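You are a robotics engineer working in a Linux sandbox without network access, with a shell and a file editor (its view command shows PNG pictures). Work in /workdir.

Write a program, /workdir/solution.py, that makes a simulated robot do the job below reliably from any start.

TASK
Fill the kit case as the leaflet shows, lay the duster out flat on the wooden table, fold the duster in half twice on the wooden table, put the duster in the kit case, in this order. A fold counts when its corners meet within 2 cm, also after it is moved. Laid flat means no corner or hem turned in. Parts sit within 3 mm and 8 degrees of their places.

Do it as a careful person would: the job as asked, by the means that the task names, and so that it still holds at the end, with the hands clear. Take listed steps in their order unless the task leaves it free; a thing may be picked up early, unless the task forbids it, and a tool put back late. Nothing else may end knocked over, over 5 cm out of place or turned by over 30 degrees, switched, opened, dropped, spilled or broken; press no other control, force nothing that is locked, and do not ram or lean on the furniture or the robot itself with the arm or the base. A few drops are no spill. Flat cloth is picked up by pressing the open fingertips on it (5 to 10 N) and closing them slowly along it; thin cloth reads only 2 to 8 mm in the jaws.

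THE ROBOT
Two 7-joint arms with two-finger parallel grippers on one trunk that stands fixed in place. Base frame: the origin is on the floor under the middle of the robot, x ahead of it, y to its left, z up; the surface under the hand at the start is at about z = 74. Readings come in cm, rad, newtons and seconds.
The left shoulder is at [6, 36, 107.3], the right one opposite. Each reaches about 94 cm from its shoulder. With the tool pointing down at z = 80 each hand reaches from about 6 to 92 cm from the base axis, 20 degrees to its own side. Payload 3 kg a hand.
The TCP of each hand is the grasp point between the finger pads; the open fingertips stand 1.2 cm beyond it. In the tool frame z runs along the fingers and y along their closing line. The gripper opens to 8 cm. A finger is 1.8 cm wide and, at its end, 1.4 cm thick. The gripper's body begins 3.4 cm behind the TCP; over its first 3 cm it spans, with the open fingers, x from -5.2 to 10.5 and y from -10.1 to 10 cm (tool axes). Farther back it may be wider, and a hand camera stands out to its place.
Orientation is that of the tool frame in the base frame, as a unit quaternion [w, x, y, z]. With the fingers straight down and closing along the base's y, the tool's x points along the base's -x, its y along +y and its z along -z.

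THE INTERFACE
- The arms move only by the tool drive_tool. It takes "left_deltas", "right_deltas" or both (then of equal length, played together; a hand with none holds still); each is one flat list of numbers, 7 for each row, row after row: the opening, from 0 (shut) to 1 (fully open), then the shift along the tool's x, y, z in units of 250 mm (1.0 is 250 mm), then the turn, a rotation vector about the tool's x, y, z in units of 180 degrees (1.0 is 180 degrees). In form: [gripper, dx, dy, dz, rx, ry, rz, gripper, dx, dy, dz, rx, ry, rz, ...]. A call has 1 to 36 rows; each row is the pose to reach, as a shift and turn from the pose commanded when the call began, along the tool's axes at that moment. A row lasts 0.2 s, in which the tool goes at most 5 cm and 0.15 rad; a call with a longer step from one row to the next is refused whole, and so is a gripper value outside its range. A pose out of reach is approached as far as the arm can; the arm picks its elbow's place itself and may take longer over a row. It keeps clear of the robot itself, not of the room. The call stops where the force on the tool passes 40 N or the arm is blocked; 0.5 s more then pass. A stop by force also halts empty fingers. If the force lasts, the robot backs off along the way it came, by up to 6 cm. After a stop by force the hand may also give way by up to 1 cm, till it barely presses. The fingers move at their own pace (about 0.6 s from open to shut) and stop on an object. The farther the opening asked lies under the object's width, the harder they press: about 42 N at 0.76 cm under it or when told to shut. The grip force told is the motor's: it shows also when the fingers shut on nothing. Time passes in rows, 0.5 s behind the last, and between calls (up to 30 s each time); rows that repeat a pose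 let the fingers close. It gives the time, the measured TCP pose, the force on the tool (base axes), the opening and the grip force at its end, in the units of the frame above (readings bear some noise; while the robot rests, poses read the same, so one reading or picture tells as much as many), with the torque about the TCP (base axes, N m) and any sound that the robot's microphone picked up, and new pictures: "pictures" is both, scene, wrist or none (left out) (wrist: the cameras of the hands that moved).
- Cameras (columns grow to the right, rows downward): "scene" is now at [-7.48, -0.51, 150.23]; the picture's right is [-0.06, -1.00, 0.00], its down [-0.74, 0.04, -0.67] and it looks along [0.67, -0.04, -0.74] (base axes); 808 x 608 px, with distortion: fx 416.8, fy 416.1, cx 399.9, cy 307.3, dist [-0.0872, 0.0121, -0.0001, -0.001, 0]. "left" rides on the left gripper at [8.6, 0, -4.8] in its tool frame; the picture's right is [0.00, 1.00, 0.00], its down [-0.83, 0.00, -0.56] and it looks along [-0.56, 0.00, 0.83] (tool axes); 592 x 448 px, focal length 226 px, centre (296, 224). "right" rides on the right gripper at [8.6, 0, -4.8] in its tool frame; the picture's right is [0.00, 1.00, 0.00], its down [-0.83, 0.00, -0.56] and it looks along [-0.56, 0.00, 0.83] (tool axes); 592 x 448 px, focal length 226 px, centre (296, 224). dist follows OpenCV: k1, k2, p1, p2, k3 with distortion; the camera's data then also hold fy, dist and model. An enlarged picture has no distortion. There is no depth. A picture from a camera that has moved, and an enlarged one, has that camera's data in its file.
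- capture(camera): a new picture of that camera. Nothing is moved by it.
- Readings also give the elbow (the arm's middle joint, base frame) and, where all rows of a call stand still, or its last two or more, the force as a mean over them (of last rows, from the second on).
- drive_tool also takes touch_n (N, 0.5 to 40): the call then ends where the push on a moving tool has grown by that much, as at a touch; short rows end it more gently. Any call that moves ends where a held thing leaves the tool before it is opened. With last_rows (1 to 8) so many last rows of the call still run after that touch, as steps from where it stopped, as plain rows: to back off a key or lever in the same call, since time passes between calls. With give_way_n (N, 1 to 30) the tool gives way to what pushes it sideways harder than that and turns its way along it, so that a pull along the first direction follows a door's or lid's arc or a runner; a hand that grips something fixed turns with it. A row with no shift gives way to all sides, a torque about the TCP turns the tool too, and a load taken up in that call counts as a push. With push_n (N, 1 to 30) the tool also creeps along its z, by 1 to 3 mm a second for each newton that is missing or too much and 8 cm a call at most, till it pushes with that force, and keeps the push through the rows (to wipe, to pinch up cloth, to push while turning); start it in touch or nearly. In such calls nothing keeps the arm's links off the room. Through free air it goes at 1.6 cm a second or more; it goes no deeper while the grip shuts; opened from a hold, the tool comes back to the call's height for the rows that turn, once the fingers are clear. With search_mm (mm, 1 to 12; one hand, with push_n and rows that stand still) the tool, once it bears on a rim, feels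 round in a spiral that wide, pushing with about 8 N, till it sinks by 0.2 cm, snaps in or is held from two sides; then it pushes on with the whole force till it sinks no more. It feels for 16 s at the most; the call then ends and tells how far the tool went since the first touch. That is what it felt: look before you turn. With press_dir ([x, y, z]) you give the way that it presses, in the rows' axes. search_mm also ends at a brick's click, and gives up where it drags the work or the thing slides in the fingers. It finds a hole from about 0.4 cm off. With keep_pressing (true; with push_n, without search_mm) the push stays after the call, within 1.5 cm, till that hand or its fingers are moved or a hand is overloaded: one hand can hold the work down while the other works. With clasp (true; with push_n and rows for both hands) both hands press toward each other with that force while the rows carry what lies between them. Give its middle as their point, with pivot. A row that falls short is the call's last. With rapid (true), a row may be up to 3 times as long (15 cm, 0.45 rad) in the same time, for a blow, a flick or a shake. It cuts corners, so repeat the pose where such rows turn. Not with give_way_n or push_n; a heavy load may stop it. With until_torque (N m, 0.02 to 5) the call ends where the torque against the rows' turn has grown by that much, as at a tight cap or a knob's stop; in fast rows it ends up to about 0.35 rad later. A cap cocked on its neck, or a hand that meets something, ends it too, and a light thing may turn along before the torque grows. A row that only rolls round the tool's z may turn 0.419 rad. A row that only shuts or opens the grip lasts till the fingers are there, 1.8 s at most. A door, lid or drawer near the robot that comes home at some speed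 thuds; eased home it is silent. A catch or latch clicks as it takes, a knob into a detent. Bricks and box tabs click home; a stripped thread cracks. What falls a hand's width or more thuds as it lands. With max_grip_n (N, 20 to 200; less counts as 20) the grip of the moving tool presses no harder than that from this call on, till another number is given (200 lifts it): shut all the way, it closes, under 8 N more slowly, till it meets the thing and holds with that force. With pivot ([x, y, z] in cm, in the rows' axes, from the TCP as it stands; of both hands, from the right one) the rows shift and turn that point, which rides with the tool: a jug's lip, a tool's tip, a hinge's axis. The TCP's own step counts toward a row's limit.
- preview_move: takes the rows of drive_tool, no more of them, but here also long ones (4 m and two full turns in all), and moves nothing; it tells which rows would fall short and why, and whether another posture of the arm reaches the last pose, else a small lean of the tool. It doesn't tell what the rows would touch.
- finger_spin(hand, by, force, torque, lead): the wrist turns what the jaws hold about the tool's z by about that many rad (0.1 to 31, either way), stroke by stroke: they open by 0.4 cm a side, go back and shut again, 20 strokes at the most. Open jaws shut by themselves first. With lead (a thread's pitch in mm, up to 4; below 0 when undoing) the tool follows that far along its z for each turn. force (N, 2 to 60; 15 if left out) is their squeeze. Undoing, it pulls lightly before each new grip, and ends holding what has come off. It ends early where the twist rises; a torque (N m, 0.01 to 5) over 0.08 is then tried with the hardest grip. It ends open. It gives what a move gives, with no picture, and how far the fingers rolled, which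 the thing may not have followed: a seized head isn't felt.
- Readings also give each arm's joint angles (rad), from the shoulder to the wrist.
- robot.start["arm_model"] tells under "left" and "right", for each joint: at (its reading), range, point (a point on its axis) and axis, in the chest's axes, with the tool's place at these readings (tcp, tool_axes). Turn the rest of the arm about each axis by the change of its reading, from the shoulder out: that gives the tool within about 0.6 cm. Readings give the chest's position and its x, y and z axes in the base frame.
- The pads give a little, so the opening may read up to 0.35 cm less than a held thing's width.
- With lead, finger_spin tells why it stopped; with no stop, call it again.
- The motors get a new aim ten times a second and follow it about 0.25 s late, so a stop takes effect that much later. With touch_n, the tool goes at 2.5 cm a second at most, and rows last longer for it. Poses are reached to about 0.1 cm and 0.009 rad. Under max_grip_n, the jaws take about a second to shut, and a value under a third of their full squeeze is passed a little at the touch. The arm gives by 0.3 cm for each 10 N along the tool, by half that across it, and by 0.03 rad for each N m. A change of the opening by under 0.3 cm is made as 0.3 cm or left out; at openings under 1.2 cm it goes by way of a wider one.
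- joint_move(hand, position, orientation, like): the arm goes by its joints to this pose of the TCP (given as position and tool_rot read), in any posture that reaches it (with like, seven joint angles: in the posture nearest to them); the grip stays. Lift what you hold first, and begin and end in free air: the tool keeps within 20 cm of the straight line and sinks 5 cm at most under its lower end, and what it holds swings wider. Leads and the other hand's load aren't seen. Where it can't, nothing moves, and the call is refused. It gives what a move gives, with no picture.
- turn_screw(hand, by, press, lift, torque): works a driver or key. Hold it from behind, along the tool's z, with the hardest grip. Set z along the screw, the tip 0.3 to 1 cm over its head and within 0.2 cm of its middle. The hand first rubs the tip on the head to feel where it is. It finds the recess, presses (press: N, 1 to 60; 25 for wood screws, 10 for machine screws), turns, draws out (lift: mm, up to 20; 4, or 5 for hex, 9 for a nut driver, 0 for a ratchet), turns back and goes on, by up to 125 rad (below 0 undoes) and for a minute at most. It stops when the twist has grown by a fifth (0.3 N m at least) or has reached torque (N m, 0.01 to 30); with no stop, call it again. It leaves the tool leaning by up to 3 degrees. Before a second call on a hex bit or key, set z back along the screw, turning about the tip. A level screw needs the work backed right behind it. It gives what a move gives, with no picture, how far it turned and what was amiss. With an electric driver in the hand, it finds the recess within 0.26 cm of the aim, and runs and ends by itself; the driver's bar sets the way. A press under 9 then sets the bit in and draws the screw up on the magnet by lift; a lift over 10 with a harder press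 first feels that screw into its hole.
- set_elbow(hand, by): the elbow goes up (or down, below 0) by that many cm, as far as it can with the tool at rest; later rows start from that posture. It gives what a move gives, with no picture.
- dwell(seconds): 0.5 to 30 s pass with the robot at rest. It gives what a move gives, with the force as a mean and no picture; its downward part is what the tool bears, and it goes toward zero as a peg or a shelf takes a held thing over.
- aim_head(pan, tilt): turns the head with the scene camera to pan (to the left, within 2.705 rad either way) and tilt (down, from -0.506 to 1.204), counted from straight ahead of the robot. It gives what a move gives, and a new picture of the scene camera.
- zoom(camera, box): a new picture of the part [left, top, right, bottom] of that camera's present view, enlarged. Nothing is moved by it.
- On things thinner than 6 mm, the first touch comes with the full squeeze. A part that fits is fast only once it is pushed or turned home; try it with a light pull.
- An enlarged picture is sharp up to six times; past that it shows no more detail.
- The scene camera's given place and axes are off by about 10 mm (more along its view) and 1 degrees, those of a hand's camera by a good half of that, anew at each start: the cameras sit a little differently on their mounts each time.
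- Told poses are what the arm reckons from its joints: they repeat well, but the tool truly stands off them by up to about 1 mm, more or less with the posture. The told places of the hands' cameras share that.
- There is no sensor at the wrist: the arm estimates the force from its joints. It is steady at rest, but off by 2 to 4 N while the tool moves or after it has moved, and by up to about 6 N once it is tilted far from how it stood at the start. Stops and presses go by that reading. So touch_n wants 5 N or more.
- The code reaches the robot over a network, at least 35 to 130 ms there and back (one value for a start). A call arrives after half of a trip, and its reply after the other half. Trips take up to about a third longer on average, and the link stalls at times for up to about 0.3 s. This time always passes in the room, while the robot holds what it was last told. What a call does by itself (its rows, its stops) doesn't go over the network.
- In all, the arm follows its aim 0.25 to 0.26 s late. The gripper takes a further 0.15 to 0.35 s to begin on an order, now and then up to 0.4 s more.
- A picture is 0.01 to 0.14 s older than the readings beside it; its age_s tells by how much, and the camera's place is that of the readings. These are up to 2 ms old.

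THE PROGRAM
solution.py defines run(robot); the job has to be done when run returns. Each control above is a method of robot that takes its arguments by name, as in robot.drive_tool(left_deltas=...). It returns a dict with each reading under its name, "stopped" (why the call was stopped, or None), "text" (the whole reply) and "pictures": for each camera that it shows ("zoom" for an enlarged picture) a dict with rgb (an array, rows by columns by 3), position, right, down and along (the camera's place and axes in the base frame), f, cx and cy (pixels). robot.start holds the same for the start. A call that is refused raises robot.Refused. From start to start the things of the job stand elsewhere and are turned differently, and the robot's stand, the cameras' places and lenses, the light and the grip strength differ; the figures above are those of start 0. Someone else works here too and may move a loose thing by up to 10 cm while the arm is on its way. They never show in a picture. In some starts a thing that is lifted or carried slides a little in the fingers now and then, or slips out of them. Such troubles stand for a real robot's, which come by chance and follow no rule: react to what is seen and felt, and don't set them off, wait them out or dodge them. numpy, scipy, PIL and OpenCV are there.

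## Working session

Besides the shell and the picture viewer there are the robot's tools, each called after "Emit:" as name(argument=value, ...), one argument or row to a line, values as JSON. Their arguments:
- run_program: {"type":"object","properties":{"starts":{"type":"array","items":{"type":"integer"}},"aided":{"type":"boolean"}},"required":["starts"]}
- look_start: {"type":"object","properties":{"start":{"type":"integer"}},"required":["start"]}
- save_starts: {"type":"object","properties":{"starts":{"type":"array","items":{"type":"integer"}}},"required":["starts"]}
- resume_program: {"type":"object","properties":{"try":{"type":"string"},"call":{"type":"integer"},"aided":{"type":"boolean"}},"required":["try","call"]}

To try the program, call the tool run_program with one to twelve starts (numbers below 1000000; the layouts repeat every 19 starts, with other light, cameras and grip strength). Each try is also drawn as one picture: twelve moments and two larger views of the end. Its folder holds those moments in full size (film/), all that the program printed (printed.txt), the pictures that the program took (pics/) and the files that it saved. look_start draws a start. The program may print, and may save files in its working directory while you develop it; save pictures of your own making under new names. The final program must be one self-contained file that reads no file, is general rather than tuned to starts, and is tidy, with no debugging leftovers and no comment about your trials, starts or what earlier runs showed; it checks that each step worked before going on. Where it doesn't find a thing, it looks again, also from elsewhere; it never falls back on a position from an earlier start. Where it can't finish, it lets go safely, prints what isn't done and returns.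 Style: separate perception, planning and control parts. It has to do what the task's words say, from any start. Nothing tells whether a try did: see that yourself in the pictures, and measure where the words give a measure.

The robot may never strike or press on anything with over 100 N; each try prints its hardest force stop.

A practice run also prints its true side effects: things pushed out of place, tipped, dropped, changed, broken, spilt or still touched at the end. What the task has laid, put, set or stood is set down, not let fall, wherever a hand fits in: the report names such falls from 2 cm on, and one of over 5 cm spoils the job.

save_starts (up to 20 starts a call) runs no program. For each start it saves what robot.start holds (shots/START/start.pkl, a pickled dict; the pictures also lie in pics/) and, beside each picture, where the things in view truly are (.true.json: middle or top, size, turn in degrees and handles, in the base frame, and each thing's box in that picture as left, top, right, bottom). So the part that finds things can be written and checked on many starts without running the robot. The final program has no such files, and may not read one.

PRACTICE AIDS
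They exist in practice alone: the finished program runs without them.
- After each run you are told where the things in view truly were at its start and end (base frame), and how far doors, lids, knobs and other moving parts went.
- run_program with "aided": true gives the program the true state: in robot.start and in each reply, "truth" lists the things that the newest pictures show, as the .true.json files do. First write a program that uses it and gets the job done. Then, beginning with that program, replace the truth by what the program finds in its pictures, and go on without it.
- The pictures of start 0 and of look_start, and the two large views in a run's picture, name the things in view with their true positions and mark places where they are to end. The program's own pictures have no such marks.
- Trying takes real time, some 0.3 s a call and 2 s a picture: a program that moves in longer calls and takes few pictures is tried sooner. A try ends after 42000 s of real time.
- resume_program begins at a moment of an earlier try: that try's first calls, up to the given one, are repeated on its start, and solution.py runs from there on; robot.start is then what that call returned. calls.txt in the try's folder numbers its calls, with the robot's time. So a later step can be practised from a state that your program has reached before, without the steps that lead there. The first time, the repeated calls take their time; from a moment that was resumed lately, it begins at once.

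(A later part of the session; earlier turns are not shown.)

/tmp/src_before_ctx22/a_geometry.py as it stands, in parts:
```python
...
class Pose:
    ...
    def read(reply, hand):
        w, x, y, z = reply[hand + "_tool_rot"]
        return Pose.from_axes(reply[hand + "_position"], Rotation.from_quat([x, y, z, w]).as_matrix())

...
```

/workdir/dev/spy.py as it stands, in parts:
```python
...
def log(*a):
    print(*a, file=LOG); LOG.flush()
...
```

```bash
cd /workdir && cat src/k_arms.py src/m_place.py src/z_run.py
```

```text
# =====================================================================================
# Control
# =====================================================================================

class Unfinished(Exception):
    """A part of the job can't be done."""


class Arms:
    """Moves the hands through steps in the base frame and keeps the latest readings."""
    ROWS, ROW_TURN = 36, 7.2

    def __init__(self, robot):
        self.robot = robot
        self.readings = dict(robot.start)
        self.opening = {hand: self.width(hand) for hand in HANDS}
        self.obstacles = []
        self.stopped = None

    def pose(self, hand):
        return unwound(hand, Pose.read(self.readings, hand))

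    def poses(self, hands=HANDS):
        return {hand: self.pose(hand) for hand in hands}

    def width(self, hand):
        return self.readings[hand + "_gripper_width"]

    def force(self, hand):
        return np.array(self.readings[hand + "_ft_force"])

    def is_at(self, step):
        return all(dist(self.pose(hand).position, pose.position) < 1.2
                   and np.linalg.norm(turn_between(self.pose(hand).axes, pose.axes)) < 0.06
                   for hand, pose in step.items())

    def deltas(self, rows, openings):
        """The robot's form of steps, each with an opening for every hand."""
        deltas = {}
        for hand, now in self.poses(rows[0]).items():
            turn, deltas[hand + "_deltas"] = np.zeros(3), []
            for row, opening in zip(rows, openings):
                turn = continued(turn, turn_between(now.axes, row[hand].axes))
                deltas[hand + "_deltas"] += map(float, (
                    np.clip(opening[hand] / FULL_OPENING, 0, 1),
                    *(row[hand].position - now.position) @ now.axes / 25, *turn / np.pi))
        return deltas

    def send(self, rows, openings, **options):
        """Drives through short steps in one call; True unless it is stopped."""
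        try:
            self.readings.update(self.robot.drive_tool(pictures="none", **self.deltas(rows, openings), **options))
        except self.robot.Refused as refusal:
            self.stopped = f"refused: {refusal}"
            return False
        self.opening.update(openings[-1])
        self.stopped = self.readings["stopped"]
        return not self.stopped

    def press(self, rows, openings, push, **options):
        """Drives through short steps with the fingertips pressed down; True unless that is stopped."""
        down = np.mean([-UP @ pose.axes for pose in rows[0].values()], axis=0)
        return self.send(rows, openings, push_n=push, press_dir=down.tolist(), **options)

    def move(self, *steps, pace=4.5, opening=None, **options):
        """Takes the hands through steps, `pace` cm a row; True if they arrive.

        The jaws go to `opening`, which may be a dict with a value for each hand.
        """
        hands = [hand for hand in HANDS if any(hand in step for step in steps)]
        for hand in hands:
            self.lift_elbow(hand)
        grip = {hand: self.opening[hand] if opening is None else opening for hand in hands}
        if isinstance(opening, dict):
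            grip = {hand: opening[hand] for hand in hands}
        rows = interpolated(self.poses(hands), steps, pace, self.ROW_TURN)
        return all(self.follow(rows[first:first + self.ROWS], grip, options) for first in range(0, len(rows), self.ROWS))

    def follow(self, rows, grip, options):
        """Drives through short steps, and takes them up once more where an arm that touches nothing balks."""
        if not self.send(rows, [grip] * len(rows), **options):
            if "blocked" not in self.stopped or any(np.linalg.norm(self.force(hand)) > 10 for hand in grip):
                return False
            now = self.poses(grip)
            reached = np.argmin([sum(dist(row[hand].position, now[hand].position) for hand in grip) for row in rows])
            rest = interpolated(now, rows[reached:], 4.5, self.ROW_TURN)[:self.ROWS]
            if not self.send(rest, [grip] * len(rest), **options):
                return False
        return self.is_at(rows[-1])

    def play(self, rows):
        """Drives through (step, opening) rows that lie close together; True unless that is stopped."""
        steps, openings = [self.poses(rows[0][0])], []
        for step, opening in rows:
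            fine = interpolated(steps[-1], [step], 4.5, self.ROW_TURN)
            steps, openings = steps + fine, openings + [dict.fromkeys(step, opening)] * len(fine)
        return all(self.send(steps[1:][first:first + self.ROWS], openings[first:first + self.ROWS])
                   for first in range(0, len(openings), self.ROWS))

    def can_reach(self, steps):
        """Whether the robot can take the way through these steps."""
        rows = interpolated(self.poses(), steps, 40.0, 70.0)[:self.ROWS]
        try:
            reply = self.robot.preview_move(**self.deltas(rows, [self.opening] * len(rows)))
        except self.robot.Refused:
            return False
        return "fall short" not in reply["text"]

    def can_follow(self, steps):
        """Whether the way through these steps is clear of the room, and the robot can take it."""
        moving = {hand for step in steps for hand in step}
        return all(arms_gap(step) > 0.5 and min(clearance(self.obstacles, step[hand], 0.0) for hand in moving) > 0.2
                   for step in interpolated(self.poses(), steps, 3.0, 10.0)[1:]) and self.can_reach(steps)

    def travel(self, goal, onward=(), opening=None):
        """Takes hands through free air to a step, one first if need be, provided they can go onward."""
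        routes = [[goal]] + [[{hand: goal[hand]}, goal] for hand in goal if len(goal) > 1]
        route = next((route for route in routes if self.can_follow([*route, *onward])), None)
        return route is not None and self.move(*route, opening=opening)

    def lift_elbow(self, hand):
        """Brings an elbow back up that has wandered aside, so that it stays clear of the room."""
        pose = self.pose(hand)
        aside = perp(unit((pose.place([0, 0, -20.7]) - SHOULDER[hand])[:2]))
        if pose.position[2] > 81 and abs((self.readings[hand + "_elbow"] - SHOULDER[hand])[:2] @ aside) > 9:
            with contextlib.suppress(self.robot.Refused):
                self.readings.update(self.robot.set_elbow(hand=hand, by=20))

    def is_tangled(self, hand):
        """Whether the upper arm or the forearm has rolled far from where it is with the elbow up."""
        joints = self.readings[hand + "_joint angles"]
        return max(abs(joints[2]), abs(joints[4])) > 1.2

    def untangle(self, hand, pose):
        """Takes an arm by its joints to a pose, with the elbow up and the wrist unwound."""
        azimuth = np.radians(bearing(pose.position - SHOULDER[hand])) * -SIDE[hand]
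        roll = azimuth + np.radians(unwound(hand, pose).yaw) * SIDE[hand]
        x, y, z, w = Rotation.from_matrix(pose.axes).as_quat()
        with contextlib.suppress(self.robot.Refused):
            self.readings.update(self.robot.joint_move(
                hand=hand, position=pose.position.tolist(), orientation=[w, x, y, z],
                like=[azimuth, -0.5, 0.0, 2.5, 0.0, 1.1, roll]))

    def jaws(self, hands, opening, rows=1, **options):
        """Opens or shuts the fingers, evenly over so many rows."""
        return self.send([self.poses(hands)] * rows,
                         [{hand: self.opening[hand] + (opening - self.opening[hand]) * (k + 1) / rows
                           for hand in hands} for k in range(rows)], **options)

    def shift(self, hands, shift, **options):
        return self.move({hand: self.pose(hand).shifted(shift) for hand in hands}, **options)

    def rise(self, hands, z, **options):
        """Lifts those hands straight up that are lower than z."""
        low = {hand: leaned_into_reach(hand, pose.raised_to(z)) for hand, pose in self.poses(hands).items()
               if pose.position[2] < z - 0.5}
        return not low or self.move(low, **options)


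class Eyes:
    """Takes pictures with the hands' cameras, corrected for their mounts and colour casts."""

    def __init__(self, robot):
        self.robot = robot
        self.mount = {hand: np.zeros(6) for hand in HANDS}
        self.gains = {}

    def corrected(self, hand, data):
        picture = Picture.read(data).remounted(self.mount[hand])
        return picture.tinted(self.gains.setdefault(hand, wood_gains(picture)))

    def look(self, hand):
        return self.corrected(hand, self.robot.capture(camera=hand)["pictures"][hand])

    def enlarge(self, hand, picture, points, margin):
        """An enlarged picture of the points and their surroundings, which the present `picture` shows."""
        around = np.vstack([points + at(heading(angle) * margin * 1.4, 0) for angle in range(45, 360, 90)])
        return self.corrected(hand, self.robot.zoom(camera=hand, box=picture.box_round(around))["pictures"]["zoom"])


class Workplace:
    """The robot at its table: surveys it, and takes the hands about it."""
    LOOKOUTS = ((40, -34), (52, -18), (50, -48))
    RACK_VIEWS = {"right": ((-4, 2, 94, 0, 10), (-6, -2, 100, 70, 10), (-6, 3, 100, -80, 10)),
                  "left": ((-12, 20, 104, -30, 0), (-8, 24, 108, -90, 0), (-6, 24, 104, -140, 0))}
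    CASE_VIEWS = ((6, -6, -90), (-3, -11, 0), (16, -6, -60), (-3, 16, 0), (-12, 0, -90))

    def __init__(self, robot):
        self.arms, self.eyes = Arms(robot), Eyes(robot)
        self.case = self.table = None

    # ---- getting about

    def park(self, hand):
        """A pose in which a hand is out of the other's way and view."""
        if hand == "left":
            return Pose((34, 42, 112))
        return Pose((28, -42 if self.case is None else self.case.middle[1] - 13, 114))

    def make_room_for(self, hand):
        other = HANDS[1 - HANDS.index(hand)]
        if not self.arms.is_at({other: self.park(other)}):
            self.go({other: self.park(other)})

    def go(self, goal, onward=(), opening=None):
        """Takes hands to a step by a free way: directly, from above, or from their parking places."""
        arms = self.arms
        over = {hand: leaned_into_reach(hand, pose.raised_to(max(pose.position[2], 104)))
                for hand, pose in goal.items()}
        arms.rise(goal, min(88, *(pose.position[2] for pose in goal.values())))
        if arms.travel(goal, onward, opening):
            return True
        for retreat in (False, True):
            arms.rise(goal, 104)
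            for hand in goal if retreat else ():
                arms.travel({hand: self.park(hand)})
                arms.untangle(hand, self.park(hand))
            if arms.travel(over, [goal, *onward], opening) and arms.move(goal):
                return True
        return False

    def approach(self, step, opening, height=84):
        """Takes open hands down on a step from above."""
        above, near = ({hand: pose.raised_to(z(pose)) for hand, pose in step.items()}
                       for z in (lambda pose: height, lambda pose: pose.position[2] + 2.5))
        return (self.go(above, [step], opening) and self.arms.move(near, pace=3.0)
                and self.arms.move(step, pace=1.3))

    def hop(self, goal, opening=None):
        """Takes the right hand over the things on the table to a pose; True if it arrives."""
        start, middle = self.arms.pose("right"), self.case.place([-3, -4])
        for height in (94, 104):
            up, down = ([leaned_into_reach("right", higher) for higher in climb(
                self.table, pose, height - pose.position[2]) if pose.position[2] < height] for pose in (start, goal))
            leaving, coming = (leaned_into_reach("right", pose.moved_to(at(middle, height))) for pose in (start, goal))
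            for first, detour in itertools.product((up, []), ([], [leaving], [coming], [leaving, coming])):
                steps = [{"right": pose} for pose in (*first, *detour, *down[::-1], goal)]
                if self.arms.can_follow(steps):
                    return self.arms.move(*steps, opening=opening)
        return False

    def stand_clear(self):
        """Sets down by touch what a hand may still hold, and takes both hands up."""
        arms = self.arms
        for hand in HANDS:
            if arms.opening[hand] == 0 and arms.width(hand) > 0.08:
                arms.move({hand: resting(arms.pose(hand), FULL_OPENING, TABLE_Z + 0.5)}, pace=0.5, touch_n=6)
                arms.jaws([hand], min(arms.width(hand) + 2.5, FULL_OPENING))
        arms.rise(HANDS, 96, pace=2.0)

    # ---- surveying

    def case_views(self):
        """Pictures of the case and its surroundings, from one side after another."""
        for x, y, yaw in self.CASE_VIEWS:
            if self.hop(pulled_into_reach("right", Pose(self.case.place([x, y], 109), yaw, 5)), FULL_OPENING):
                yield self.eyes.look("right")

    def remeasure_case(self, picture, empty):
        """Takes up the place of the case from a picture; False if that doesn't show it."""
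        rough, match = match_outline(picture.above_fingers(), self.case)
        case = match > 0.55 and refine_case(self.eyes.enlarge("right", picture, rough.rack_corners(), 1.0), rough, empty)
        self.case = case or self.case
        return bool(case)

    def find_case(self):
        for x, y in self.LOOKOUTS:
            self.go({"left": self.park("left"), "right": Pose((x, y, 114))})
            case, match = match_rack(self.eyes.look("right"), (x - 5, y - 41), (x + 60, y + 34),
                                     0.25, range(-30, 31, 5))
            if match > 0.7:
                return case
        raise Unfinished("the kit case can't be found")

    def overview(self):
        """Pictures of the whole table from both hands."""
        x, y = self.case.middle
        self.go({"left": Pose((x - 3, y + 45, 116), 0, 5),
                 "right": pulled_into_reach("right", Pose((x, y + 3, 112), 0, 10))})
        return {hand: self.eyes.look(hand) for hand in HANDS}

    def rack_views(self, hand):
        """Traced pictures of the empty rack from several sides."""
        views = []
        self.make_room_for(hand)
        for x, y, z, yaw, pitch in self.RACK_VIEWS[hand]:
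            pose = Pose(self.case.place([ROW_X + x, y], z), yaw, pitch)
            self.arms.move({hand: pulled_into_reach(hand, pose)})
            views.append(self.rack_view(hand, self.eyes.look(hand)))
        return views

    def rack_view(self, hand, picture):
        picture = self.eyes.enlarge(hand, picture, self.case.rack_corners(), 2.0)
        return picture, trace_rack(picture, self.case)

    def survey(self):
        """Finds the case and the table, and how the cameras sit on the hands."""
        for _ in range(3):
            self.eyes.mount = {hand: np.zeros(6) for hand in HANDS}
            self.case = self.find_case()
            overview = self.overview()
            views = {"right": [self.rack_view("right", overview["right"])] + self.rack_views("right"),
                     "left": self.rack_views("left")}
            views = {hand: [view for view in views[hand] if view[1]] for hand in HANDS}
            if len(views["right"]) < 3 or len(views["left"]) < 2:
                continue
            right, self.case, misfit = calibrate(views["right"], self.case)
            left, _, other_misfit = calibrate(views["left"], self.case, fixed=True)
            self.eyes.mount = {"left": left, "right": right}
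            self.table = Table([overview[hand].remounted(self.eyes.mount[hand]) for hand in HANDS])
            if self.table.found and max(misfit, other_misfit) < 0.04:
                self.arms.obstacles = fixtures(self.table) + case_solids(self.case)
                return
        raise Unfinished("the table and the case can't be measured")


def run(robot):
    place = Workplace(robot)
    jobs = {"filling the kit case": KitWork, "folding the duster and putting it in the case": DusterWork}
    try:
        place.survey()
        for name, work in list(jobs.items()):
            work(place).run()
            del jobs[name]
    except (Unfinished, robot.Refused) as trouble:
        print(f"Not done: {', '.join(jobs)} ({trouble}).")
    place.stand_clear()
```

```bash
cd /workdir && cat dev/work.py && cat dev/full.py && cat dev/spy.py
```

```text
def mismatch():
    c = np.array(TRUTH['duster']['own_corners'])
    return np.array([[dist(a, b) for b in c] for a in c])[np.triu_indices(4, 1)].round(1)
def variant_rng(robot):
    return np.random.default_rng(int(robot.start['pictures']['scene']['rgb'][::37, ::41].astype(int).sum()))
class Logged(DusterWork):
    tag = 'x'; order = None
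    def sheet_in(s, picture, z, *a):
        s.pictures = getattr(s, 'pictures', [])[-1:] + [picture]
        return super().sheet_in(picture, z, *a)
    def rel(s, tag, fresh=True):
        """own corners in the order FL, NL, NR, FR of the flat duster, from the first"""
        if not TRUTH.get('duster') or s.order is None: return
        if fresh: s.arms.robot.capture(camera='scene')
        c = np.array(TRUTH['duster']['own_corners'])[s.order]
        log('REL', tag, c[0], (c - c[0])[1:].round(1).tolist(), 'max', mismatch().max(), 'top', TRUTH['duster']['top_z'], [s.arms.width(h) for h in HANDS], 'call', s.arms.robot.n)
    def look(s, z=TABLE_Z + 0.2):
        sheet = super().look(z); t = s.table
        show_sheet(s, sheet, Plan(s.pictures[0], (t.front - 5, t.right), (t.back, t.left), 74.2, .125), s.tag)
        keep(f'look{COUNT[0]:02d}', dict(picture=raw(s.pictures[1]), truth=TRUTH.get('duster'), table=vars(s.table), tag=s.tag, case=(*s.place.case.middle, s.place.case.yaw), mount=s.eyes.mount))
        if s.tag.startswith(('fold', 'stow')): log('FOLDED', s.tag, sheet.sides().round(1), round(sheet.area), 'slant', round(slant_of(sheet.quadrilateral()), 1), sheet.quadrilateral()[2:].round(1).tolist()); s.rel('look', False)
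        else: log('  hems', [(round(float(c), 1), a.place.round(1).tolist(), b.place.round(1).tolist()) for c, a, b in sorted(hems(sheet, s.trailing), key=lambda h: h[0])[:3]])
        return sheet
    def pinch(s, pinches, more=0.0):
        mark(s, *[p.pose for p in pinches.values()]); ok = super().pinch(pinches, more)
        log('PINCH' if ok else 'NOPINCH', s.tag, more, {h: s.arms.width(h) for h in pinches}, [(p.opening, p.push, p.pose.angles.round().astype(int).tolist(), round(wrist_bend(h, p.pose)), s.arms.readings[h + '_joint angles'][5]) for h, p in pinches.items()])
        return ok
    def drag_out(s, *a):
        s.tag = 'drag'; return super().drag_out(*a)
    def smooth(s, sheet):
        s.tag = 'smooth'; log('SMOOTH'); return super().smooth(sheet)
    def stroke(s, presses, shifts, turn=0.0):
        mark(s, *[p.pose for p in presses.values()]); return super().stroke(presses, shifts, turn)
    def spread(s, plan):
        s.tag = 'toward' if plan.way < 0 else 'away'; log('LAY', s.tag, 'turn', round(Pair(poses_of(plan.pinches)).turn), 'takes', len(plan.takes()), 'slack', plan.slack, 'peel', False, {h: a.round().tolist() for h, a in plan.pair.angles.items()})
        return super().spread(plan)
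    def lay_by_hem(s, sheet, most):
        s.tag = 'fetch'; return super().lay_by_hem(sheet, most)
    def lay_flat(s):
        s.tag = 'unfold' if s.tag != 'x' else 'x'; return super().lay_flat()
    def first_fold(s, plan):
        s.tag = 'fold1'; log('PLAN fold1', plan.centre)
        if TRUTH.get('duster'):
            c = np.array(TRUTH['duster']['own_corners'])[:, :2]; s.order = np.argsort([bearing(p - c.mean(0)) % 360 for p in c]); s.rel('flat', False)
        return super().first_fold(plan)
    def second_fold(s):
        s.tag = 'fold2'; ok = super().second_fold(); log('FOLD2', ok); return ok
    def scoop(s, plan):
        ok = super().scoop(plan); log('SCOOP', s.tag, ok, plan.hand, s.arms.width(plan.hand)); s.rel('scooped'); return ok
    def aim(s, plan):
        s.rel('top'); before = plan.near, plan.far; ok = super().aim(plan); log('AIM', ok, *before, '->', plan.near, plan.far); return ok
    def stow(s):
        s.tag = 'stow'; ok = super().stow(); log('STOW', ok); return ok
    def carry(s, steps, pace):
        ok = super().carry(steps, pace)
        if not ok: log('CARRYFAIL')
        elif s.tag.startswith(('fold', 'stow')): s.rel('carried')
        return ok
LIMIT = 1550
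class Trial(Logged):
    def look(s, z=TABLE_Z + 0.2):
        if s.arms.readings['time'] > LIMIT and not s.tag.startswith(('fold', 'stow')): raise Unfinished('time')
        sheet = super().look(z)
        if s.tag.startswith(('fold', 'stow')) and sheet.area < 600:
            hand = 'left' if s.seen_at > s.planner.case_side else 'right'; q = sheet.quadrilateral()
            keep(f'corner{COUNT[0]:02d}', dict(pictures=[raw(s.eyes.enlarge(hand, s.pictures[0], at(q[k], z)[None], 5.0)) for k in ((2, 3) if sheet.area > 400 else (2,))], q=q, z=z, truth=TRUTH.get('duster'), order=s.order, tag=s.tag))
        return sheet
    def is_stowed(s):
        s.tag = 'stowed'; ok = super().is_stowed(); log('STOWED', ok, s.arms.readings['time']); return ok and not AGAIN
AGAIN = True
real_run = run
KitWork, DusterWork, Workplace = LoggedKit, Trial, LoggedPlace
def run(robot):
    robot = Spy(robot)
    try: real_run(robot); log('END', robot.time)
    except Exception: log(traceback.format_exc()); print('crashed')
    if SHOTS and any(l.startswith(('TAKE False', 'INSERT False', 'ASIDE', 'PLAN None')) for l in open('log.txt')): keep('shots', dict(shots=SHOTS))


# ---------------------------------------------------------------- development harness
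import pickle, os, traceback
LOG = open('log.txt', 'a')
def log(*a):
    print(*a, file=LOG); LOG.flush()
np.set_printoptions(precision=2, suppress=True, linewidth=220)
TRUTH = {}
class Spy:
    def __init__(s, robot):
        s.robot = robot; s.start = robot.start; s.Refused = robot.Refused; s.n = 0; s.time = 0; s.note(robot.start)
    def note(s, rep):
        for t in rep.get('truth') or []:
            TRUTH[t['name'] + ('_top' if 'top' in t else '')] = t
    def __getattr__(s, name):
        def call(**k):
            try: rep = getattr(s.robot, name)(**k)
            except s.Refused as e: log('   REFUSED', name, str(e)[:200]); raise
            s.n += 1; s.note(rep); s.time = rep.get('time', s.time)
            if name == 'preview_move' and 'fall short' in rep['text']: log('   PREVIEW', rep['text'][:260].replace('\n', ' '))
            if name == 'drive_tool':
                H = [h for h in HANDS if h + '_deltas' in k]
                opt = {a: b for a, b in k.items() if not a.endswith('_deltas') and a != 'pictures'}
                extra = [l for l in rep['text'].split('\n') if 'short' in l or 'heard' in l or 'sound' in l or 'search' in l or 'first touch' in l]
                log(f"   #{s.n} t={rep['time']} r{len(k[H[0] + '_deltas']) // 7}", opt or '', ' | '.join(
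                    f"{h[0]} {np.array(rep[h + '_position'])} a={Pose.read(rep, h).angles.round().astype(int)} F={np.array(rep[h + '_ft_force']).round().astype(int)} w={rep[h + '_gripper_width']} e={aside(rep, h)}" for h in H),
                    ('STOP ' + rep['stopped'][8:110]) if rep['stopped'] else '', *[e[:200] for e in extra])
            elif name in ('set_elbow', 'joint_move'): log(f"   #{s.n} t={rep['time']} {name}", k['hand'], aside(rep, k['hand']), rep['stopped'] or '')
            return rep
        return call
def aside(rep, h):
    n = perp(unit((Pose.read(rep, h).place([0, 0, -20.7]) - SHOULDER[h])[:2])); return round(float((rep[h + '_elbow'] - SHOULDER[h])[:2] @ n))

COUNT = [0]
def show_sheet(work, sheet, plan, tag):
    t = TRUTH.get('duster'); COUNT[0] += 1
    im = np.clip(plan.rgb[..., ::-1], 0, 255).astype(np.uint8)[::-1, ::-1].copy()
    def px(p): return (int(im.shape[1] - 1 - (p[1] - plan.low[1]) / plan.cell), int(im.shape[0] - 1 - (p[0] - plan.low[0]) / plan.cell))
    if sheet.found:
        for tip in sheet.tips: cv2.circle(im, px(tip.place), 4, (0, 255, 0) if tip.crisp else (0, 255, 255), -1)
    if t:
        for k, p in enumerate(t['own_corners']):
            cv2.circle(im, px(p), 4, (0, 0, 255), 1); cv2.putText(im, str(k), px(p), 0, .5, (0, 0, 255), 1)
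    c = px((work.table.front + 21, sheet.middle[1] if sheet.found else work.planner.lane)); R = int(26 / plan.cell)
    work.shown = (im, px, c, R, f'top_{COUNT[0]:02d}_{tag}.jpg'); mark(work)
    log('LOOK', COUNT[0], tag, 't', work.arms.readings['time'], 'call', work.arms.robot.n, 'area', round(sheet.area), 'short', sheet.found and round(sheet.shortfall(), 1), t and (t['own_corners'], t['lies_open'], t['top_z']))
def mark(work, *poses):
    im, px, c, R, name = work.shown
    for p in poses: cv2.line(im, px(p.place([0, -2, 0])), px(p.place([0, 2, 0])), (0, 255, 0), 2)
    cv2.imwrite(name, cv2.getRectSubPix(im, (2 * R, 2 * R), (float(c[0]), float(c[1]))))
def keep(name, thing):
    pickle.dump(thing, open(name + '.pkl', 'wb'))
def raw(p): return dict(rgb=np.clip(p.rgb, 0, 255).astype(np.uint8), position=p.position, axes=p.axes, f=p.f, centre=p.centre)
```

```bash
cd /workdir && for d in runs/081_start213 runs/081_start216 runs/081_start220 runs/081_start222; do echo == $d; grep -E "REL|FOLD|scoop|STOW|stow|crease" $d/log.txt | cut -c1-210 | tail -22; done
```

```text
== runs/081_start213
FOLDED fold2 [16.5 33.6 16.5 33.3] 558 slant -16.9 [[37.3, 13.9], [27.8, -18.0]]
REL look [37.7 13.8 74.1] [[-0.2, 0.3, 0.2], [-9.9, -31.1, 0.1], [-10.0, -31.9, -0.1]] max 33.7 top 75.3 [7.99, 8.01] call 656
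REL scooped [37.3 13.4 74.1] [[-0.1, 0.4, 0.1], [-8.0, -30.6, 3.9], [-7.9, -30.9, 4.0]] max 32.5 top 78.1 [0.26, 8.01] call 668
REL carried [37.6 12.6 74.1] [[0.0, 0.3, 0.1], [-4.2, -14.7, 16.8], [-3.9, -14.9, 17.1]] max 23.1 top 91.2 [0.24, 0.55] call 676
REL top [37.6 12.6 74.1] [[0.0, 0.3, 0.1], [-4.2, -14.7, 16.8], [-3.9, -14.9, 17.1]] max 23.1 top 91.2 [0.24, 0.55] call 677
REL carried [37.8 12.8 74.3] [[0.0, 0.3, 0.1], [0.1, -1.0, 3.7], [0.5, -0.9, 4.1]] max 4.2 top 78.4 [0.24, 0.55] call 682
FOLD2 True
LOOK 26 stow t 1284.8 call 694 area 281 short 10.1 ([[37.7, 13.1, 74.3], [37.7, 12.8, 74.1], [38.0, 14.4, 75.4], [38.1, 14.4, 75.2]], 0.26, 76.4)
FOLDED stow [16.8 16.5 16.5 16.9] 281 slant -15.1 [[37.9, 14.4], [33.3, -1.8]]
REL look [37.7 12.8 74.1] [[0.0, 0.3, 0.2], [0.4, 1.6, 1.1], [0.3, 1.6, 1.3]] max 2.1 top 76.4 [8.01, 7.96] call 694
LOOK 27 stow t 1302.9 call 709 area 284 short 10.2 ([[27.9, 6.6, 73.3], [28.0, 6.3, 73.1], [27.5, 8.0, 74.6], [27.5, 8.0, 74.5]], 0.26, 76.4)
FOLDED stow [16.9 16.4 16.9 16.9] 284 slant -0.6 [[27.3, 7.9], [27.1, -9.0]]
REL look [28.   6.3 73.1] [[-0.1, 0.3, 0.2], [-0.5, 1.7, 1.4], [-0.5, 1.7, 1.5]] max 2.3 top 76.4 [8.01, 7.96] call 709
SCOOP stow True right 0.44
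REL scooped [28.3  5.4 77. ] [[-0.1, 0.2, 0.5], [0.0, 1.5, 1.6], [0.0, 1.6, 1.9]] max 2.5 top 78.9 [8.01, 0.44] call 724
REL carried [ 51.6 -45.7 102.8] [[0.2, 0.1, 0.3], [0.9, 1.0, 1.6], [1.1, 1.0, 1.9]] max 2.4 top 104.7 [8.01, 0.44] call 727
REL carried [ 40.3 -33.9  77.5] [[0.1, 0.2, 0.4], [0.5, 1.3, 1.6], [0.6, 1.4, 1.9]] max 2.4 top 79.4 [8.01, 0.44] call 729
STOW True
LOOK 28 stowed t 1355.4 call 738 area 277 short 10.6 ([[37.7, -30.7, 75.0], [37.4, -30.6, 74.5], [38.0, -30.0, 76.3], [38.1, -30.0, 76.1]], 0.26, 76.7)
FOLDED stowed [16.6 15.7 16.5 17.2] 277 slant -2.9 [[37.7, -29.3], [37.2, -46.5]]
REL look [ 37.4 -30.6  74.5] [[0.3, -0.1, 0.5], [0.7, 0.6, 1.6], [0.6, 0.6, 1.8]] max 2.0 top 76.7 [8.01, 7.99] call 738
STOWED True 1355.4
== runs/081_start216
FOLDED fold2 [16.5 33.5 16.5 33. ] 555 slant -10.9 [[48.8, 17.1], [42.7, -15.3]]
REL look [49.2 17.1 74.1] [[-0.4, 0.0, 0.5], [-6.5, -32.4, 0.3], [-6.4, -32.7, -0.4]] max 33.3 top 74.9 [7.97, 7.94] call 583
REL scooped [49.2 17.1 74.1] [[-0.4, 0.0, 0.5], [-4.9, -31.7, 4.0], [-4.9, -31.8, 3.9]] max 32.4 top 78.1 [0.26, 7.94] call 594
REL carried [50.8 16.3 74.1] [[-0.4, 0.0, 0.4], [-3.9, -15.5, 17.1], [-3.8, -15.6, 17.1]] max 23.5 top 91.2 [0.26, 0.29] call 620
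REL top [50.8 16.3 74.1] [[-0.4, 0.0, 0.4], [-3.9, -15.5, 17.1], [-3.8, -15.6, 17.1]] max 23.5 top 91.2 [0.26, 0.29] call 621
REL carried [51.1 16.8 74.1] [[-0.3, -0.1, 1.1], [0.0, -1.7, 4.0], [0.2, -1.7, 4.2]] max 4.5 top 78.6 [0.26, 0.29] call 625
FOLD2 True
LOOK 19 stow t 1147.0 call 636 area 283 short 10.0 ([[51.2, 17.6, 74.1], [50.9, 17.6, 74.2], [51.0, 18.2, 74.7], [51.1, 18.0, 74.8]], 0.27, 76.3)
FOLDED stow [16.8 16.7 16.7 16.7] 283 slant -19.4 [[50.9, 18.0], [45.1, 2.4]]
REL look [51.2 17.6 74.1] [[-0.3, 0.0, 0.1], [-0.2, 0.6, 0.6], [-0.1, 0.4, 0.7]] max 0.9 top 76.3 [7.99, 7.97] call 636
LOOK 20 stow t 1165.0 call 650 area 283 short 10.0 ([[43.3, 10.2, 72.8], [42.6, 10.2, 73.3], [42.4, 10.7, 73.7], [42.5, 10.5, 73.9]], 0.25, 76.3)
FOLDED stow [16.7 16.9 16.6 16.8] 283 slant -0.5 [[42.5, 10.5], [42.0, -6.2]]
REL look [43.3 10.2 72.8] [[-0.7, 0.0, 0.5], [-0.9, 0.5, 0.9], [-0.8, 0.3, 1.1]] max 1.4 top 76.3 [7.99, 7.97] call 650
SCOOP stow True right 0.43
REL scooped [43.4  8.9 77.9] [[-0.1, 0.1, 0.3], [0.0, 0.6, 1.0], [0.4, -0.2, 1.2]] max 1.3 top 79.1 [7.99, 0.43] call 664
REL carried [ 67.2 -40.  103.8] [[0.1, 0.0, 0.3], [0.5, 0.2, 0.9], [1.1, -0.5, 0.5]] max 1.3 top 104.7 [7.99, 0.43] call 667
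REL carried [ 55.5 -28.1  78.4] [[0.1, 0.0, 0.4], [0.4, 0.5, 1.0], [1.0, -0.3, 0.8]] max 1.3 top 79.4 [7.99, 0.43] call 669
STOW True
LOOK 21 stowed t 1217.8 call 678 area 275 short 10.2 ([[52.7, -25.4, 74.5], [52.8, -25.5, 75.1], [53.3, -25.1, 75.5], [53.4, -25.5, 75.6]], 0.26, 76.4)
FOLDED stowed [16.7 16.4 16.5 16.3] 275 slant -2.9 [[52.9, -25.1], [51.8, -41.4]]
REL look [ 52.7 -25.4  74.5] [[0.1, -0.1, 0.6], [0.6, 0.3, 1.0], [0.7, -0.1, 1.1]] max 1.3 top 76.4 [7.99, 7.99] call 678
STOWED True 1217.8
== runs/081_start220
FOLDED fold2 [16.6 33.7 16.4 33.3] 559 slant -11.1 [[39.3, 15.5], [32.7, -17.1]]
REL look [39.2 15.6 74.1] [[-0.2, -0.2, 0.1], [-6.2, -32.7, 0.3], [-6.3, -33.0, -0.1]] max 33.6 top 75.2 [7.99, 7.99] call 835
REL scooped [39.2 15.6 74.1] [[-0.2, -0.2, 0.1], [-5.1, -31.9, 4.1], [-4.9, -31.9, 4.0]] max 32.6 top 78.2 [0.24, 7.99] call 846
REL carried [39.5 15.1 74.1] [[-0.2, -0.2, 0.1], [-2.5, -15.9, 16.9], [-2.3, -16.1, 17.0]] max 23.5 top 91.1 [0.24, 0.51] call 856
REL top [39.5 15.1 74.1] [[-0.2, -0.2, 0.1], [-2.5, -15.9, 16.9], [-2.2, -16.1, 17.0]] max 23.5 top 91.1 [0.24, 0.51] call 857
REL carried [39.6 15.3 74.1] [[-0.2, -0.2, 0.4], [0.4, -1.5, 4.0], [0.7, -1.5, 4.1]] max 4.4 top 78.2 [0.24, 0.51] call 861
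FOLD2 True
LOOK 31 stow t 1492.3 call 873 area 283 short 10.2 ([[39.9, 16.0, 75.7], [39.5, 16.3, 75.7], [39.3, 15.1, 74.3], [39.5, 15.3, 74.1]], 0.26, 76.2)
FOLDED stow [16.8 16.3 16.9 16.9] 283 slant -12.2 [[39.4, 16.5], [35.9, -0.1]]
REL look [39.5 15.3 74.1] [[-0.2, -0.2, 0.2], [0.0, 1.0, 1.6], [0.4, 0.7, 1.6]] max 1.9 top 76.2 [7.99, 7.97] call 873
LOOK 32 stow t 1510.5 call 888 area 284 short 10.1 ([[32.9, 8.5, 73.8], [32.4, 8.8, 73.6], [32.9, 7.3, 72.9], [33.1, 7.6, 72.8]], 0.25, 76.1)
FOLDED stow [16.9 16.6 16.4 17.1] 284 slant -1.1 [[32.8, 8.8], [32.0, -8.2]]
REL look [33.1  7.6 72.8] [[-0.2, -0.3, 0.1], [-0.7, 1.2, 0.8], [-0.2, 0.9, 1.0]] max 1.7 top 76.1 [7.99, 7.97] call 888
SCOOP stow True right 0.43
REL scooped [33.2  6.4 77.3] [[-0.3, -0.1, 0.1], [-0.2, 1.1, 1.4], [0.1, 0.9, 1.3]] max 1.8 top 78.7 [7.99, 0.43] call 903
REL carried [ 56.5 -45.6 103.1] [[-0.1, -0.3, 0.0], [0.6, 0.5, 1.5], [0.8, 0.4, 1.2]] max 1.8 top 104.6 [7.99, 0.43] call 906
REL carried [ 45.  -33.8  77.9] [[-0.1, -0.2, 0.1], [0.3, 0.8, 1.5], [0.5, 0.7, 1.2]] max 1.8 top 79.4 [7.99, 0.43] call 908
STOW True
LOOK 33 stowed t 1563.6 call 917 area 279 short 10.2 ([[42.8, -30.4, 75.4], [42.6, -29.8, 75.5], [42.3, -30.6, 74.7], [42.0, -30.1, 74.5]], 0.27, 76.3)
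FOLDED stowed [16.4 16.4 16.8 16.7] 279 slant -0.2 [[41.9, -29.8], [41.9, -46.5]]
REL look [ 42.  -30.1  74.5] [[0.3, -0.5, 0.2], [0.6, 0.3, 1.0], [0.8, -0.3, 0.9]] max 1.2 top 76.3 [7.99, 7.99] call 917
STOWED True 1563.6
== runs/081_start222
FOLDED fold2 [16.4 33.5 16.4 33.2] 551 slant -17.4 [[37.7, 13.9], [27.8, -17.8]]
REL look [37.4 14.1 74.1] [[0.3, -0.6, 0.2], [-9.4, -32.0, -0.4], [-9.8, -32.0, -0.7]] max 33.5 top 75.9 [7.96, 8.0] call 388
REL scooped [37.4 14.1 74.1] [[0.3, -0.6, 0.2], [-7.7, -31.2, 4.0], [-8.0, -31.4, 3.8]] max 32.6 top 78.1 [0.23, 8.0] call 400
REL carried [38.9 13.3 74.1] [[0.2, -0.6, 0.2], [-5.0, -15.7, 16.8], [-5.1, -15.7, 16.7]] max 23.5 top 90.9 [0.23, 0.74] call 409
REL top [38.9 13.3 74.1] [[0.2, -0.6, 0.2], [-4.9, -15.7, 16.8], [-5.1, -15.8, 16.7]] max 23.5 top 90.9 [0.23, 0.74] call 410
REL carried [39.2 13.8 74.2] [[0.3, -0.5, 0.2], [0.3, -1.9, 3.4], [0.2, -1.9, 3.7]] max 4.2 top 77.9 [0.23, 0.74] call 414
FOLD2 True
LOOK 13 stow t 747.4 call 427 area 283 short 10.1 ([[39.3, 14.4, 74.6], [39.0, 14.2, 74.7], [39.0, 14.3, 74.1], [39.3, 13.8, 74.3]], 0.26, 77.3)
FOLDED stow [16.8 16.8 16.5 16.7] 283 slant -22.4 [[39.1, 14.4], [32.4, -0.9]]
REL look [39.  14.3 74.1] [[0.3, -0.5, 0.2], [0.3, 0.1, 0.5], [0.0, -0.1, 0.6]] max 0.7 top 77.3 [7.96, 8.0] call 427
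LOOK 14 stow t 766.0 call 442 area 277 short 10.2 ([[27.9, 8.0, 74.1], [27.7, 7.8, 74.1], [28.2, 7.9, 72.8], [28.5, 7.5, 73.2]], 0.24, 77.3)
FOLDED stow [16.4 16.8 16.3 16.7] 277 slant -0.6 [[27.9, 8.0], [27.6, -8.7]]
REL look [28.2  7.9 72.8] [[0.3, -0.4, 0.4], [-0.3, 0.1, 1.3], [-0.5, -0.1, 1.3]] max 1.4 top 77.3 [7.96, 8.0] call 442
SCOOP stow True right 0.43
REL scooped [28.5  6.6 78. ] [[0.3, 0.0, -0.1], [0.2, 0.4, 0.5], [0.1, 0.0, 0.8]] max 0.9 top 78.8 [7.96, 0.43] call 457
REL carried [ 52.6 -55.  103.8] [[0.1, 0.0, -0.2], [0.4, 0.2, 0.4], [0.8, -0.6, 0.1]] max 1.0 top 104.2 [7.96, 0.43] call 460
REL carried [ 41.  -43.1  78.6] [[0.2, 0.0, -0.2], [0.3, 0.3, 0.4], [0.8, -0.5, 0.4]] max 1.0 top 79.0 [7.96, 0.43] call 462
STOW True
LOOK 15 stowed t 843.5 call 563 area 268 short 10.6 ([[39.0, -40.5, 75.1], [38.9, -41.0, 75.3], [38.1, -40.5, 74.6], [38.8, -40.8, 74.7]], 0.26, 76.5)
FOLDED stowed [16.8 15.7 16.2 16.5] 268 slant -2.1 [[38.4, -40.4], [37.7, -56.8]]
REL look [ 38.1 -40.5  74.6] [[0.7, -0.3, 0.1], [0.9, 0.0, 0.5], [0.8, -0.5, 0.7]] max 1.2 top 76.5 [7.96, 8.0] call 563
STOWED True 843.5
```

```bash
cd /workdir && cat > dev/f2.py <<'EOF'
import sys, re, glob, ast, numpy as np
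np.set_printoptions(precision=1, suppress=True, linewidth=200)
for run in sys.argv[1:]:
  for d in sorted(glob.glob(f'runs/{run}_start*')):
    try: L = open(d + '/log.txt').read().split('\n')
    except Exception: continue
    def rel(l):
        m = re.match(r'REL \w+ \[(.*?)\] (\[\[.*?\]\]) max ([\d.]+) top ([\d.]+) (\[.*?\])', l)
        return np.array([float(x) for x in m[1].split()]), np.array(ast.literal_eval(m[2])), float(m[3]), ast.literal_eval(m[5])
    for i, l in enumerate(L):
        if l.startswith('FOLD2 True'):
            before = [x for x in L[:i] if x.startswith('REL')]
            aim = [x for x in L[:i] if x.startswith('AIM')][-1]
            after = [x for x in L[i:] if x.startswith('REL')]
            top, car = rel(before[-2]), rel(before[-1])
            nums = [float(x) for x in re.findall(r'-?\d+\.?\d*', aim.split('->')[1])]
            near, far = np.array(nums[:2]), np.array(nums[2:4]); e = (far - near) / np.linalg.norm(far - near); R = np.array([[e[0], e[1], 0], [-e[1], e[0], 0], [0, 0, 1]])
            scooped = rel([x for x in before if x.startswith('REL scooped')][-1]); look = rel([x for x in before if x.startswith('REL look')][-1])
            o = rel(after[0])
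            fin = next((rel(after[k]) for k in range(len(after)) if False), None)
            print(d[5:], 'w', car[3], 'aimerr', R[:2,:2] @ (near - top[0][:2]), 'moved', R[:2,:2] @ (car[0] - top[0])[:2], R[:2,:2] @ (o[0] - car[0])[:2], 'held', *(car[1] @ R.T)[1:], 'after', *(o[1] @ R.T), o[2])
EOF
python3 dev/f2.py 077 081
```

```text
077_start193 w [0.26, 0.38] aimerr [ 0.2 -0.3] moved [0.  0.3] [-0.1  0.1] held [ 0.9 -1.8  3.9] [ 1.  -2.   3.7] after [-0.  -0.6  0.4] [-0.2  1.2  0.2] [-0.2  0.5  0.7] 1.8
077_start197 w [0.26, 0.54] aimerr [0.9 0.5] moved [0.  0.3] [-0.2  0. ] held [ 0.6 -1.6  3.6] [ 1.4 -1.   4.2] after [3.3 1.4 0. ] [0.1 0.8 0.1] [0.4 1.1 0.4] 3.6
077_start198 w [0.24, 0.37] aimerr [ 0.1 -0.2] moved [0. 0.] [-0.1  0.1] held [ 0.7 -1.6  3.6] [ 0.9 -1.3  4.3] after [-0.1  0.2  0.1] [ 0.9 -0.4  3.2] [ 0.  -6.1  1.6] 6.4
077_start199 w [0.27, 0.69] aimerr [0.3 0.3] moved [0.1 0.3] [-0.1  0.2] held [ 1.4 -1.1  3.8] [ 1.5 -1.   4. ] after [0.2 0.5 0. ] [0.1 0.5 0.7] [0.3 0.4 1. ] 1.1
077_start203 w [0.25, 0.27] aimerr [-0.  -0.3] moved [-0.2  0. ] [-0.1 -0. ] held [ 1.4 -1.3  3.7] [ 1.2 -1.3  4.1] after [ 0.3 -0.4  0.2] [0.4 0.9 0. ] [0.2 0.8 1. ] 1.5
081_start211 w [0.2, 0.65] aimerr [0.4 0.3] moved [0.1 0.7] [0.1 0.1] held [ 1.6 -0.6  3.2] [ 1.1 -1.4  4. ] after [-0.1  0.2  0.3] [0.6 1.  0. ] [0.3 0.3 1.9] 2.0
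081_start213 w [0.24, 0.55] aimerr [0.2 0.3] moved [0.1 0.3] [-0.1 -0. ] held [ 0.4 -0.9  3.7] [ 0.8 -0.7  4.1] after [-0.1  0.3  0.2] [-0.1  1.6  1.1] [-0.2  1.6  1.3] 2.1
081_start214 w [0.24, 0.39] aimerr [-1.2 -0.5] moved [-0.   0.1] [-0.   0.5] held [-0.3 -1.6  3.5] [-0.6 -1.6  3.8] after [-1.5 -0.7 -0.2] [-1.1  0.5  1.5] [-1.7 -0.1  1.4] 2.2
081_start216 w [0.26, 0.29] aimerr [ 0.  -0.1] moved [0.1 0.6] [-0.2  0.8] held [ 0.5 -1.6  4. ] [ 0.7 -1.6  4.2] after [-0.3 -0.1  0.1] [-0.4  0.5  0.6] [-0.2  0.3  0.7] 0.9
081_start220 w [0.27, 0.3] aimerr [ 0.1 -0. ] moved [0.  0.6] [-0.   0.1] held [ 0.9 -1.7  3.7] [ 1.1 -1.8  3.4] after [-0.3 -0.3  0.1] [-0.5  0.7  0.2] [-0.1 -0.   0.4] 1.0
081_start220 w [0.24, 0.51] aimerr [0.3 0.1] moved [0.1 0.2] [-0.1 -0. ] held [ 0.7 -1.4  4. ] [ 1.  -1.3  4.1] after [-0.2 -0.2  0.2] [-0.2  1.   1.6] [0.3 0.8 1.6] 1.9
081_start222 w [0.23, 0.74] aimerr [ 0.4 -0.4] moved [0.1 0.6] [-0.4  0.4] held [ 1.  -1.6  3.4] [ 0.9 -1.7  3.7] after [ 0.5 -0.3  0.2] [0.2 0.2 0.5] [ 0.  -0.1  0.6] 0.7
```

```bash
cd /workdir && cat dev/lays.py && python3 dev/seq.py 081 | cut -c1-700
```

```text
import glob,re,sys,numpy as np
def lays(runs=('068','077','081')):
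    R=[]
    for d in sorted(sum((glob.glob(f'runs/{r}_*') for r in runs),[])):
        cur=None; look=None; pos={}; prev=None
        for l in open(d+'/log.txt'):
            m=re.match(r'LOOK (\d+) (\S+) t (\S+) .* area (\d+) short (\S+) \((\[\[.*\]\])',l)
            if m:
                look=dict(n=int(m[1]),tag=m[2],t=float(m[3]),area=int(m[4]),short=float(m[5]),c=np.array(eval(m[6])))
                if cur and 'after' not in cur: cur['after']=look
                if cur and look['tag'] in('away','toward','smooth'): cur['final']=look
                if look['tag'] not in ('away','toward','smooth','fetch'): cur=None
            elif l.startswith('LAY'):
                w=l.split(); prev=cur; cur=dict(d=d[5:],way=w[1],turn=int(w[3]),before=look,pinch={},prev=prev,width={}); R.append(cur)
            elif l.lstrip().startswith('#'):
                for h,v in re.findall(r' ([lr]) \[([^\]]*)\]',l): pos[h]=np.array(v.split(),float)
                if cur and "'touch_n': 6" in l and 'span' not in cur and len(pos)==2: cur['span']=np.linalg.norm(pos['l']-pos['r'])
            elif l.startswith('PINCH') and cur and 'after' not in cur:
                for h,v in re.findall(r"'(l|r)\w+': ([\d.]+)",l): cur['pinch'][h]=pos[h]; cur['width'][h]=float(v)
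    R=[r for r in R if 'after' in r and 'span' in r and len(r['pinch'])==2]
    for r in R:
        c=r['before']['c']; D={h:np.linalg.norm(c[:,:2]-p[:2],axis=1) for h,p in r['pinch'].items()}
        r['off']=sorted(D[h].min() for h in D); r['k']=[int(D[h].argmin()) for h in 'lr']; r['gap']=np.linalg.norm(r['pinch']['l']-r['pinch']['r'])
    return R
if __name__=='__main__':
    R=lays(); print(len(R))
    def show(name,S):
        if S: a=np.array([r['final']['area'] for r in S]); b=np.array([r['before']['area'] for r in S]); print(f"{name:34s} n={len(S):3d} before {b.mean():4.0f} after {a.mean():4.0f} P>900 {np.mean(a>900):.2f} P>1060 {np.mean(a>1060):.2f} flat {np.mean([r['final']['area']>1060 and r['final']['short']<.75 for r in S]):.2f}")
    for lo,hi in ((0,480),(480,700),(700,900),(900,1040),(1040,1200)):
        for name,f in (('far',lambda r:r['way']=='away' and abs(r['turn'])<45),('side',lambda r:r['way']=='away' and abs(r['turn'])>=45),('toward',lambda r:r['way']=='toward')):
            show(f'{lo}-{hi} {name}',[r for r in R if lo<r['before']['area']<=hi and f(r) and r['before']['tag']!='drag'])
    print()
    for lo,hi in ((0,22),(22,25),(25,27),(27,28),(28,29),(29,30),(30,31),(31,34),(34,50)):
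        for way in ('away','toward'): show(f'span {lo}-{hi} {way}',[r for r in R if lo<r['span']<=hi and r['way']==way and r['before']['tag']!='drag'])
210: ii INSFAIL TAKEFAIL ii TAKEFAIL TAKEFAIL TAKEFAIL TAKEFAIL i 214@1318 D335 t517 a834 a798 a794
211: TAKEFAIL ii TAKEFAIL i TAKEFAIL ii 225@975 D401 t404 D256 D362 t330 D467 t497 a941 s947 f915 a896 s942 s947 f922 a1054 s1104/0.3 F558{1.5} F558{1.9} sc0.22 G278{2.0}
212: iii INSFAIL
213: iiiii 240@343 D317 t351 t501 f501 CF a248 D370 t521 a934 s1019 s1088/0.3 F545{5.5} 544@802 D357 t245 D379 t364 a573 f550 t604 a956 s1049 s1093/0.3 F556{0.8} F558{0.8} sc0.26 G281{2.1} G284{2.3} sc0.44 T277{2.0} TRUE@1355 284@1364 D203 D188 D219 D412
214: iiiii 199@310 D541 t732 a993 s1084/1.5 s1098/1.7 a1056/2.4 NP a919 a975 s1061/1.9 s1057/2.0 a985 s1058/2.0 s1061/2.1 a1079/0.6 F552{1.8} F550{1.8} sc0.24 G289{2.2} G285{2.3} sc0.37 G286{2.3} sc0.37 280@1070 D397 t453 t384 D345 t390 t659 a983 a952 a934 a643
215: iiiii 235@272 D350 t498 a803 a806 a779 f729 a707 D487 t320 a384 t428 D392 t568 a935 s1013 s1043 f872 a848 a758 a700 D488 t390 a791 a870 a822 a796 a773 D352 t383 D371 t688
216: iiii INSFAIL i 253@401 D336 t534 a878 f721 a403 a557 t445 D440 t680 a973 s1016 s1025 f986 a1023 s1081/0.5 F553{0.9} F555{0.8} sc0.26 G283{0.9} G283{1.4} sc0.43 T275{1.3} TRUE@1218 282@1227 D167 D266 t310 t655 a632 a600
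217: iiii TAKEFAIL i 244@370 D350 t419 a799 t599 a847 a782 f751 a783 a707 D380 t476 a873 s948 s977 f934 a835 t1002 s1045 s1051 f1017 a958 s993 s993 f992 a1049 s1081/0.9 s1089/0.8 F549{1.6} 549@1450 D256 CF t262
220: iiii TAKEFAIL i 244@384 D345 t462 a1031 s1102/0.3 F562{0.8} F562{0.9} sc0.24 G288{1.0} G284{1.0} sc0.43 T274{1.0} TRUE@740 281@748 D205 t332 a553 t740 a784 f733 t732 a730 a1039 s1075/1.1 s1085/1.0 f1055 a979 s1067/1.4 s1057/1.7 a1059/1.4 s1096/0.3 F556{1.0} F559{0.5} sc0.24 G283{1.9} G284{1.7} sc0.43 T279{1.2} TRUE@1564
222: iiiii 220@269 D397 t499 a464 a577 a992 s1055 s1092/1.3 a1053 s1100/0.3 F553{0.7} F551{0.7} sc0.23 G283{0.7} G277{1.4} sc0.43 T268{1.2} TRUE@844 275@852 D172 D145 D259 D467 t460 a525 a492 a442 CF t150 D258 D356 t404 a717 a810 a793 a925
224: iiiii 239@256 D464 t623 a353 a581 t783 a769 a785 t793 D421 t464 a839 a992 s1041 s1100/1.4 a1048 s1052 NP a740 t947 s1027 s1048 a965 s1007 s1019 f978 a995 s1023 s1029 D319 t430 a495 f460 f459 t513 a493
226: iiiii 222@255 D383 t421 a846 t992 s1052 s1061/1.5 a1003 s1023 s1042 a981 s1008 s1017 a1064/1.1 s1111/1.1 s1117/1.1 a1075/1.0 s1115/0.3 F549{1.7} 550@915 D356 t478 t447 t480 t466 D424 t568 D387 t539 a531 CF a214 D443 t535 a607
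```

```bash
cd /workdir && cat dev/strip.py && python3 dev/strip.py 081 230 8 215:2-9 215:13-20 215:21-28 217:3-10 224:3-10 224:12-19
```

```text
import glob,sys,cv2,numpy as np
# strip.py RUN size cols start:first-last ...
run,S,cols=sys.argv[1],int(sys.argv[2]),int(sys.argv[3]); ims=[]
for a in sys.argv[4:]:
    st,r=a.split(':'); lo,hi=map(int,r.split('-'))
    for k in range(lo,hi+1):
        f=glob.glob(f'runs/{run}_start{st}/top_{k:02d}_*')
        if f: im=cv2.resize(cv2.imread(f[0]),(S,S),interpolation=cv2.INTER_AREA); cv2.putText(im,f"{st}/{f[0].split('top_')[1][:-4]}",(3,S-5),0,.45,(255,255,255),1); ims.append(im)
    while len(ims)%cols: ims.append(ims[0]*0)
cv2.imwrite('v/a.png',np.vstack([np.hstack(ims[k:k+cols]) for k in range(0,len(ims),cols)]))
```

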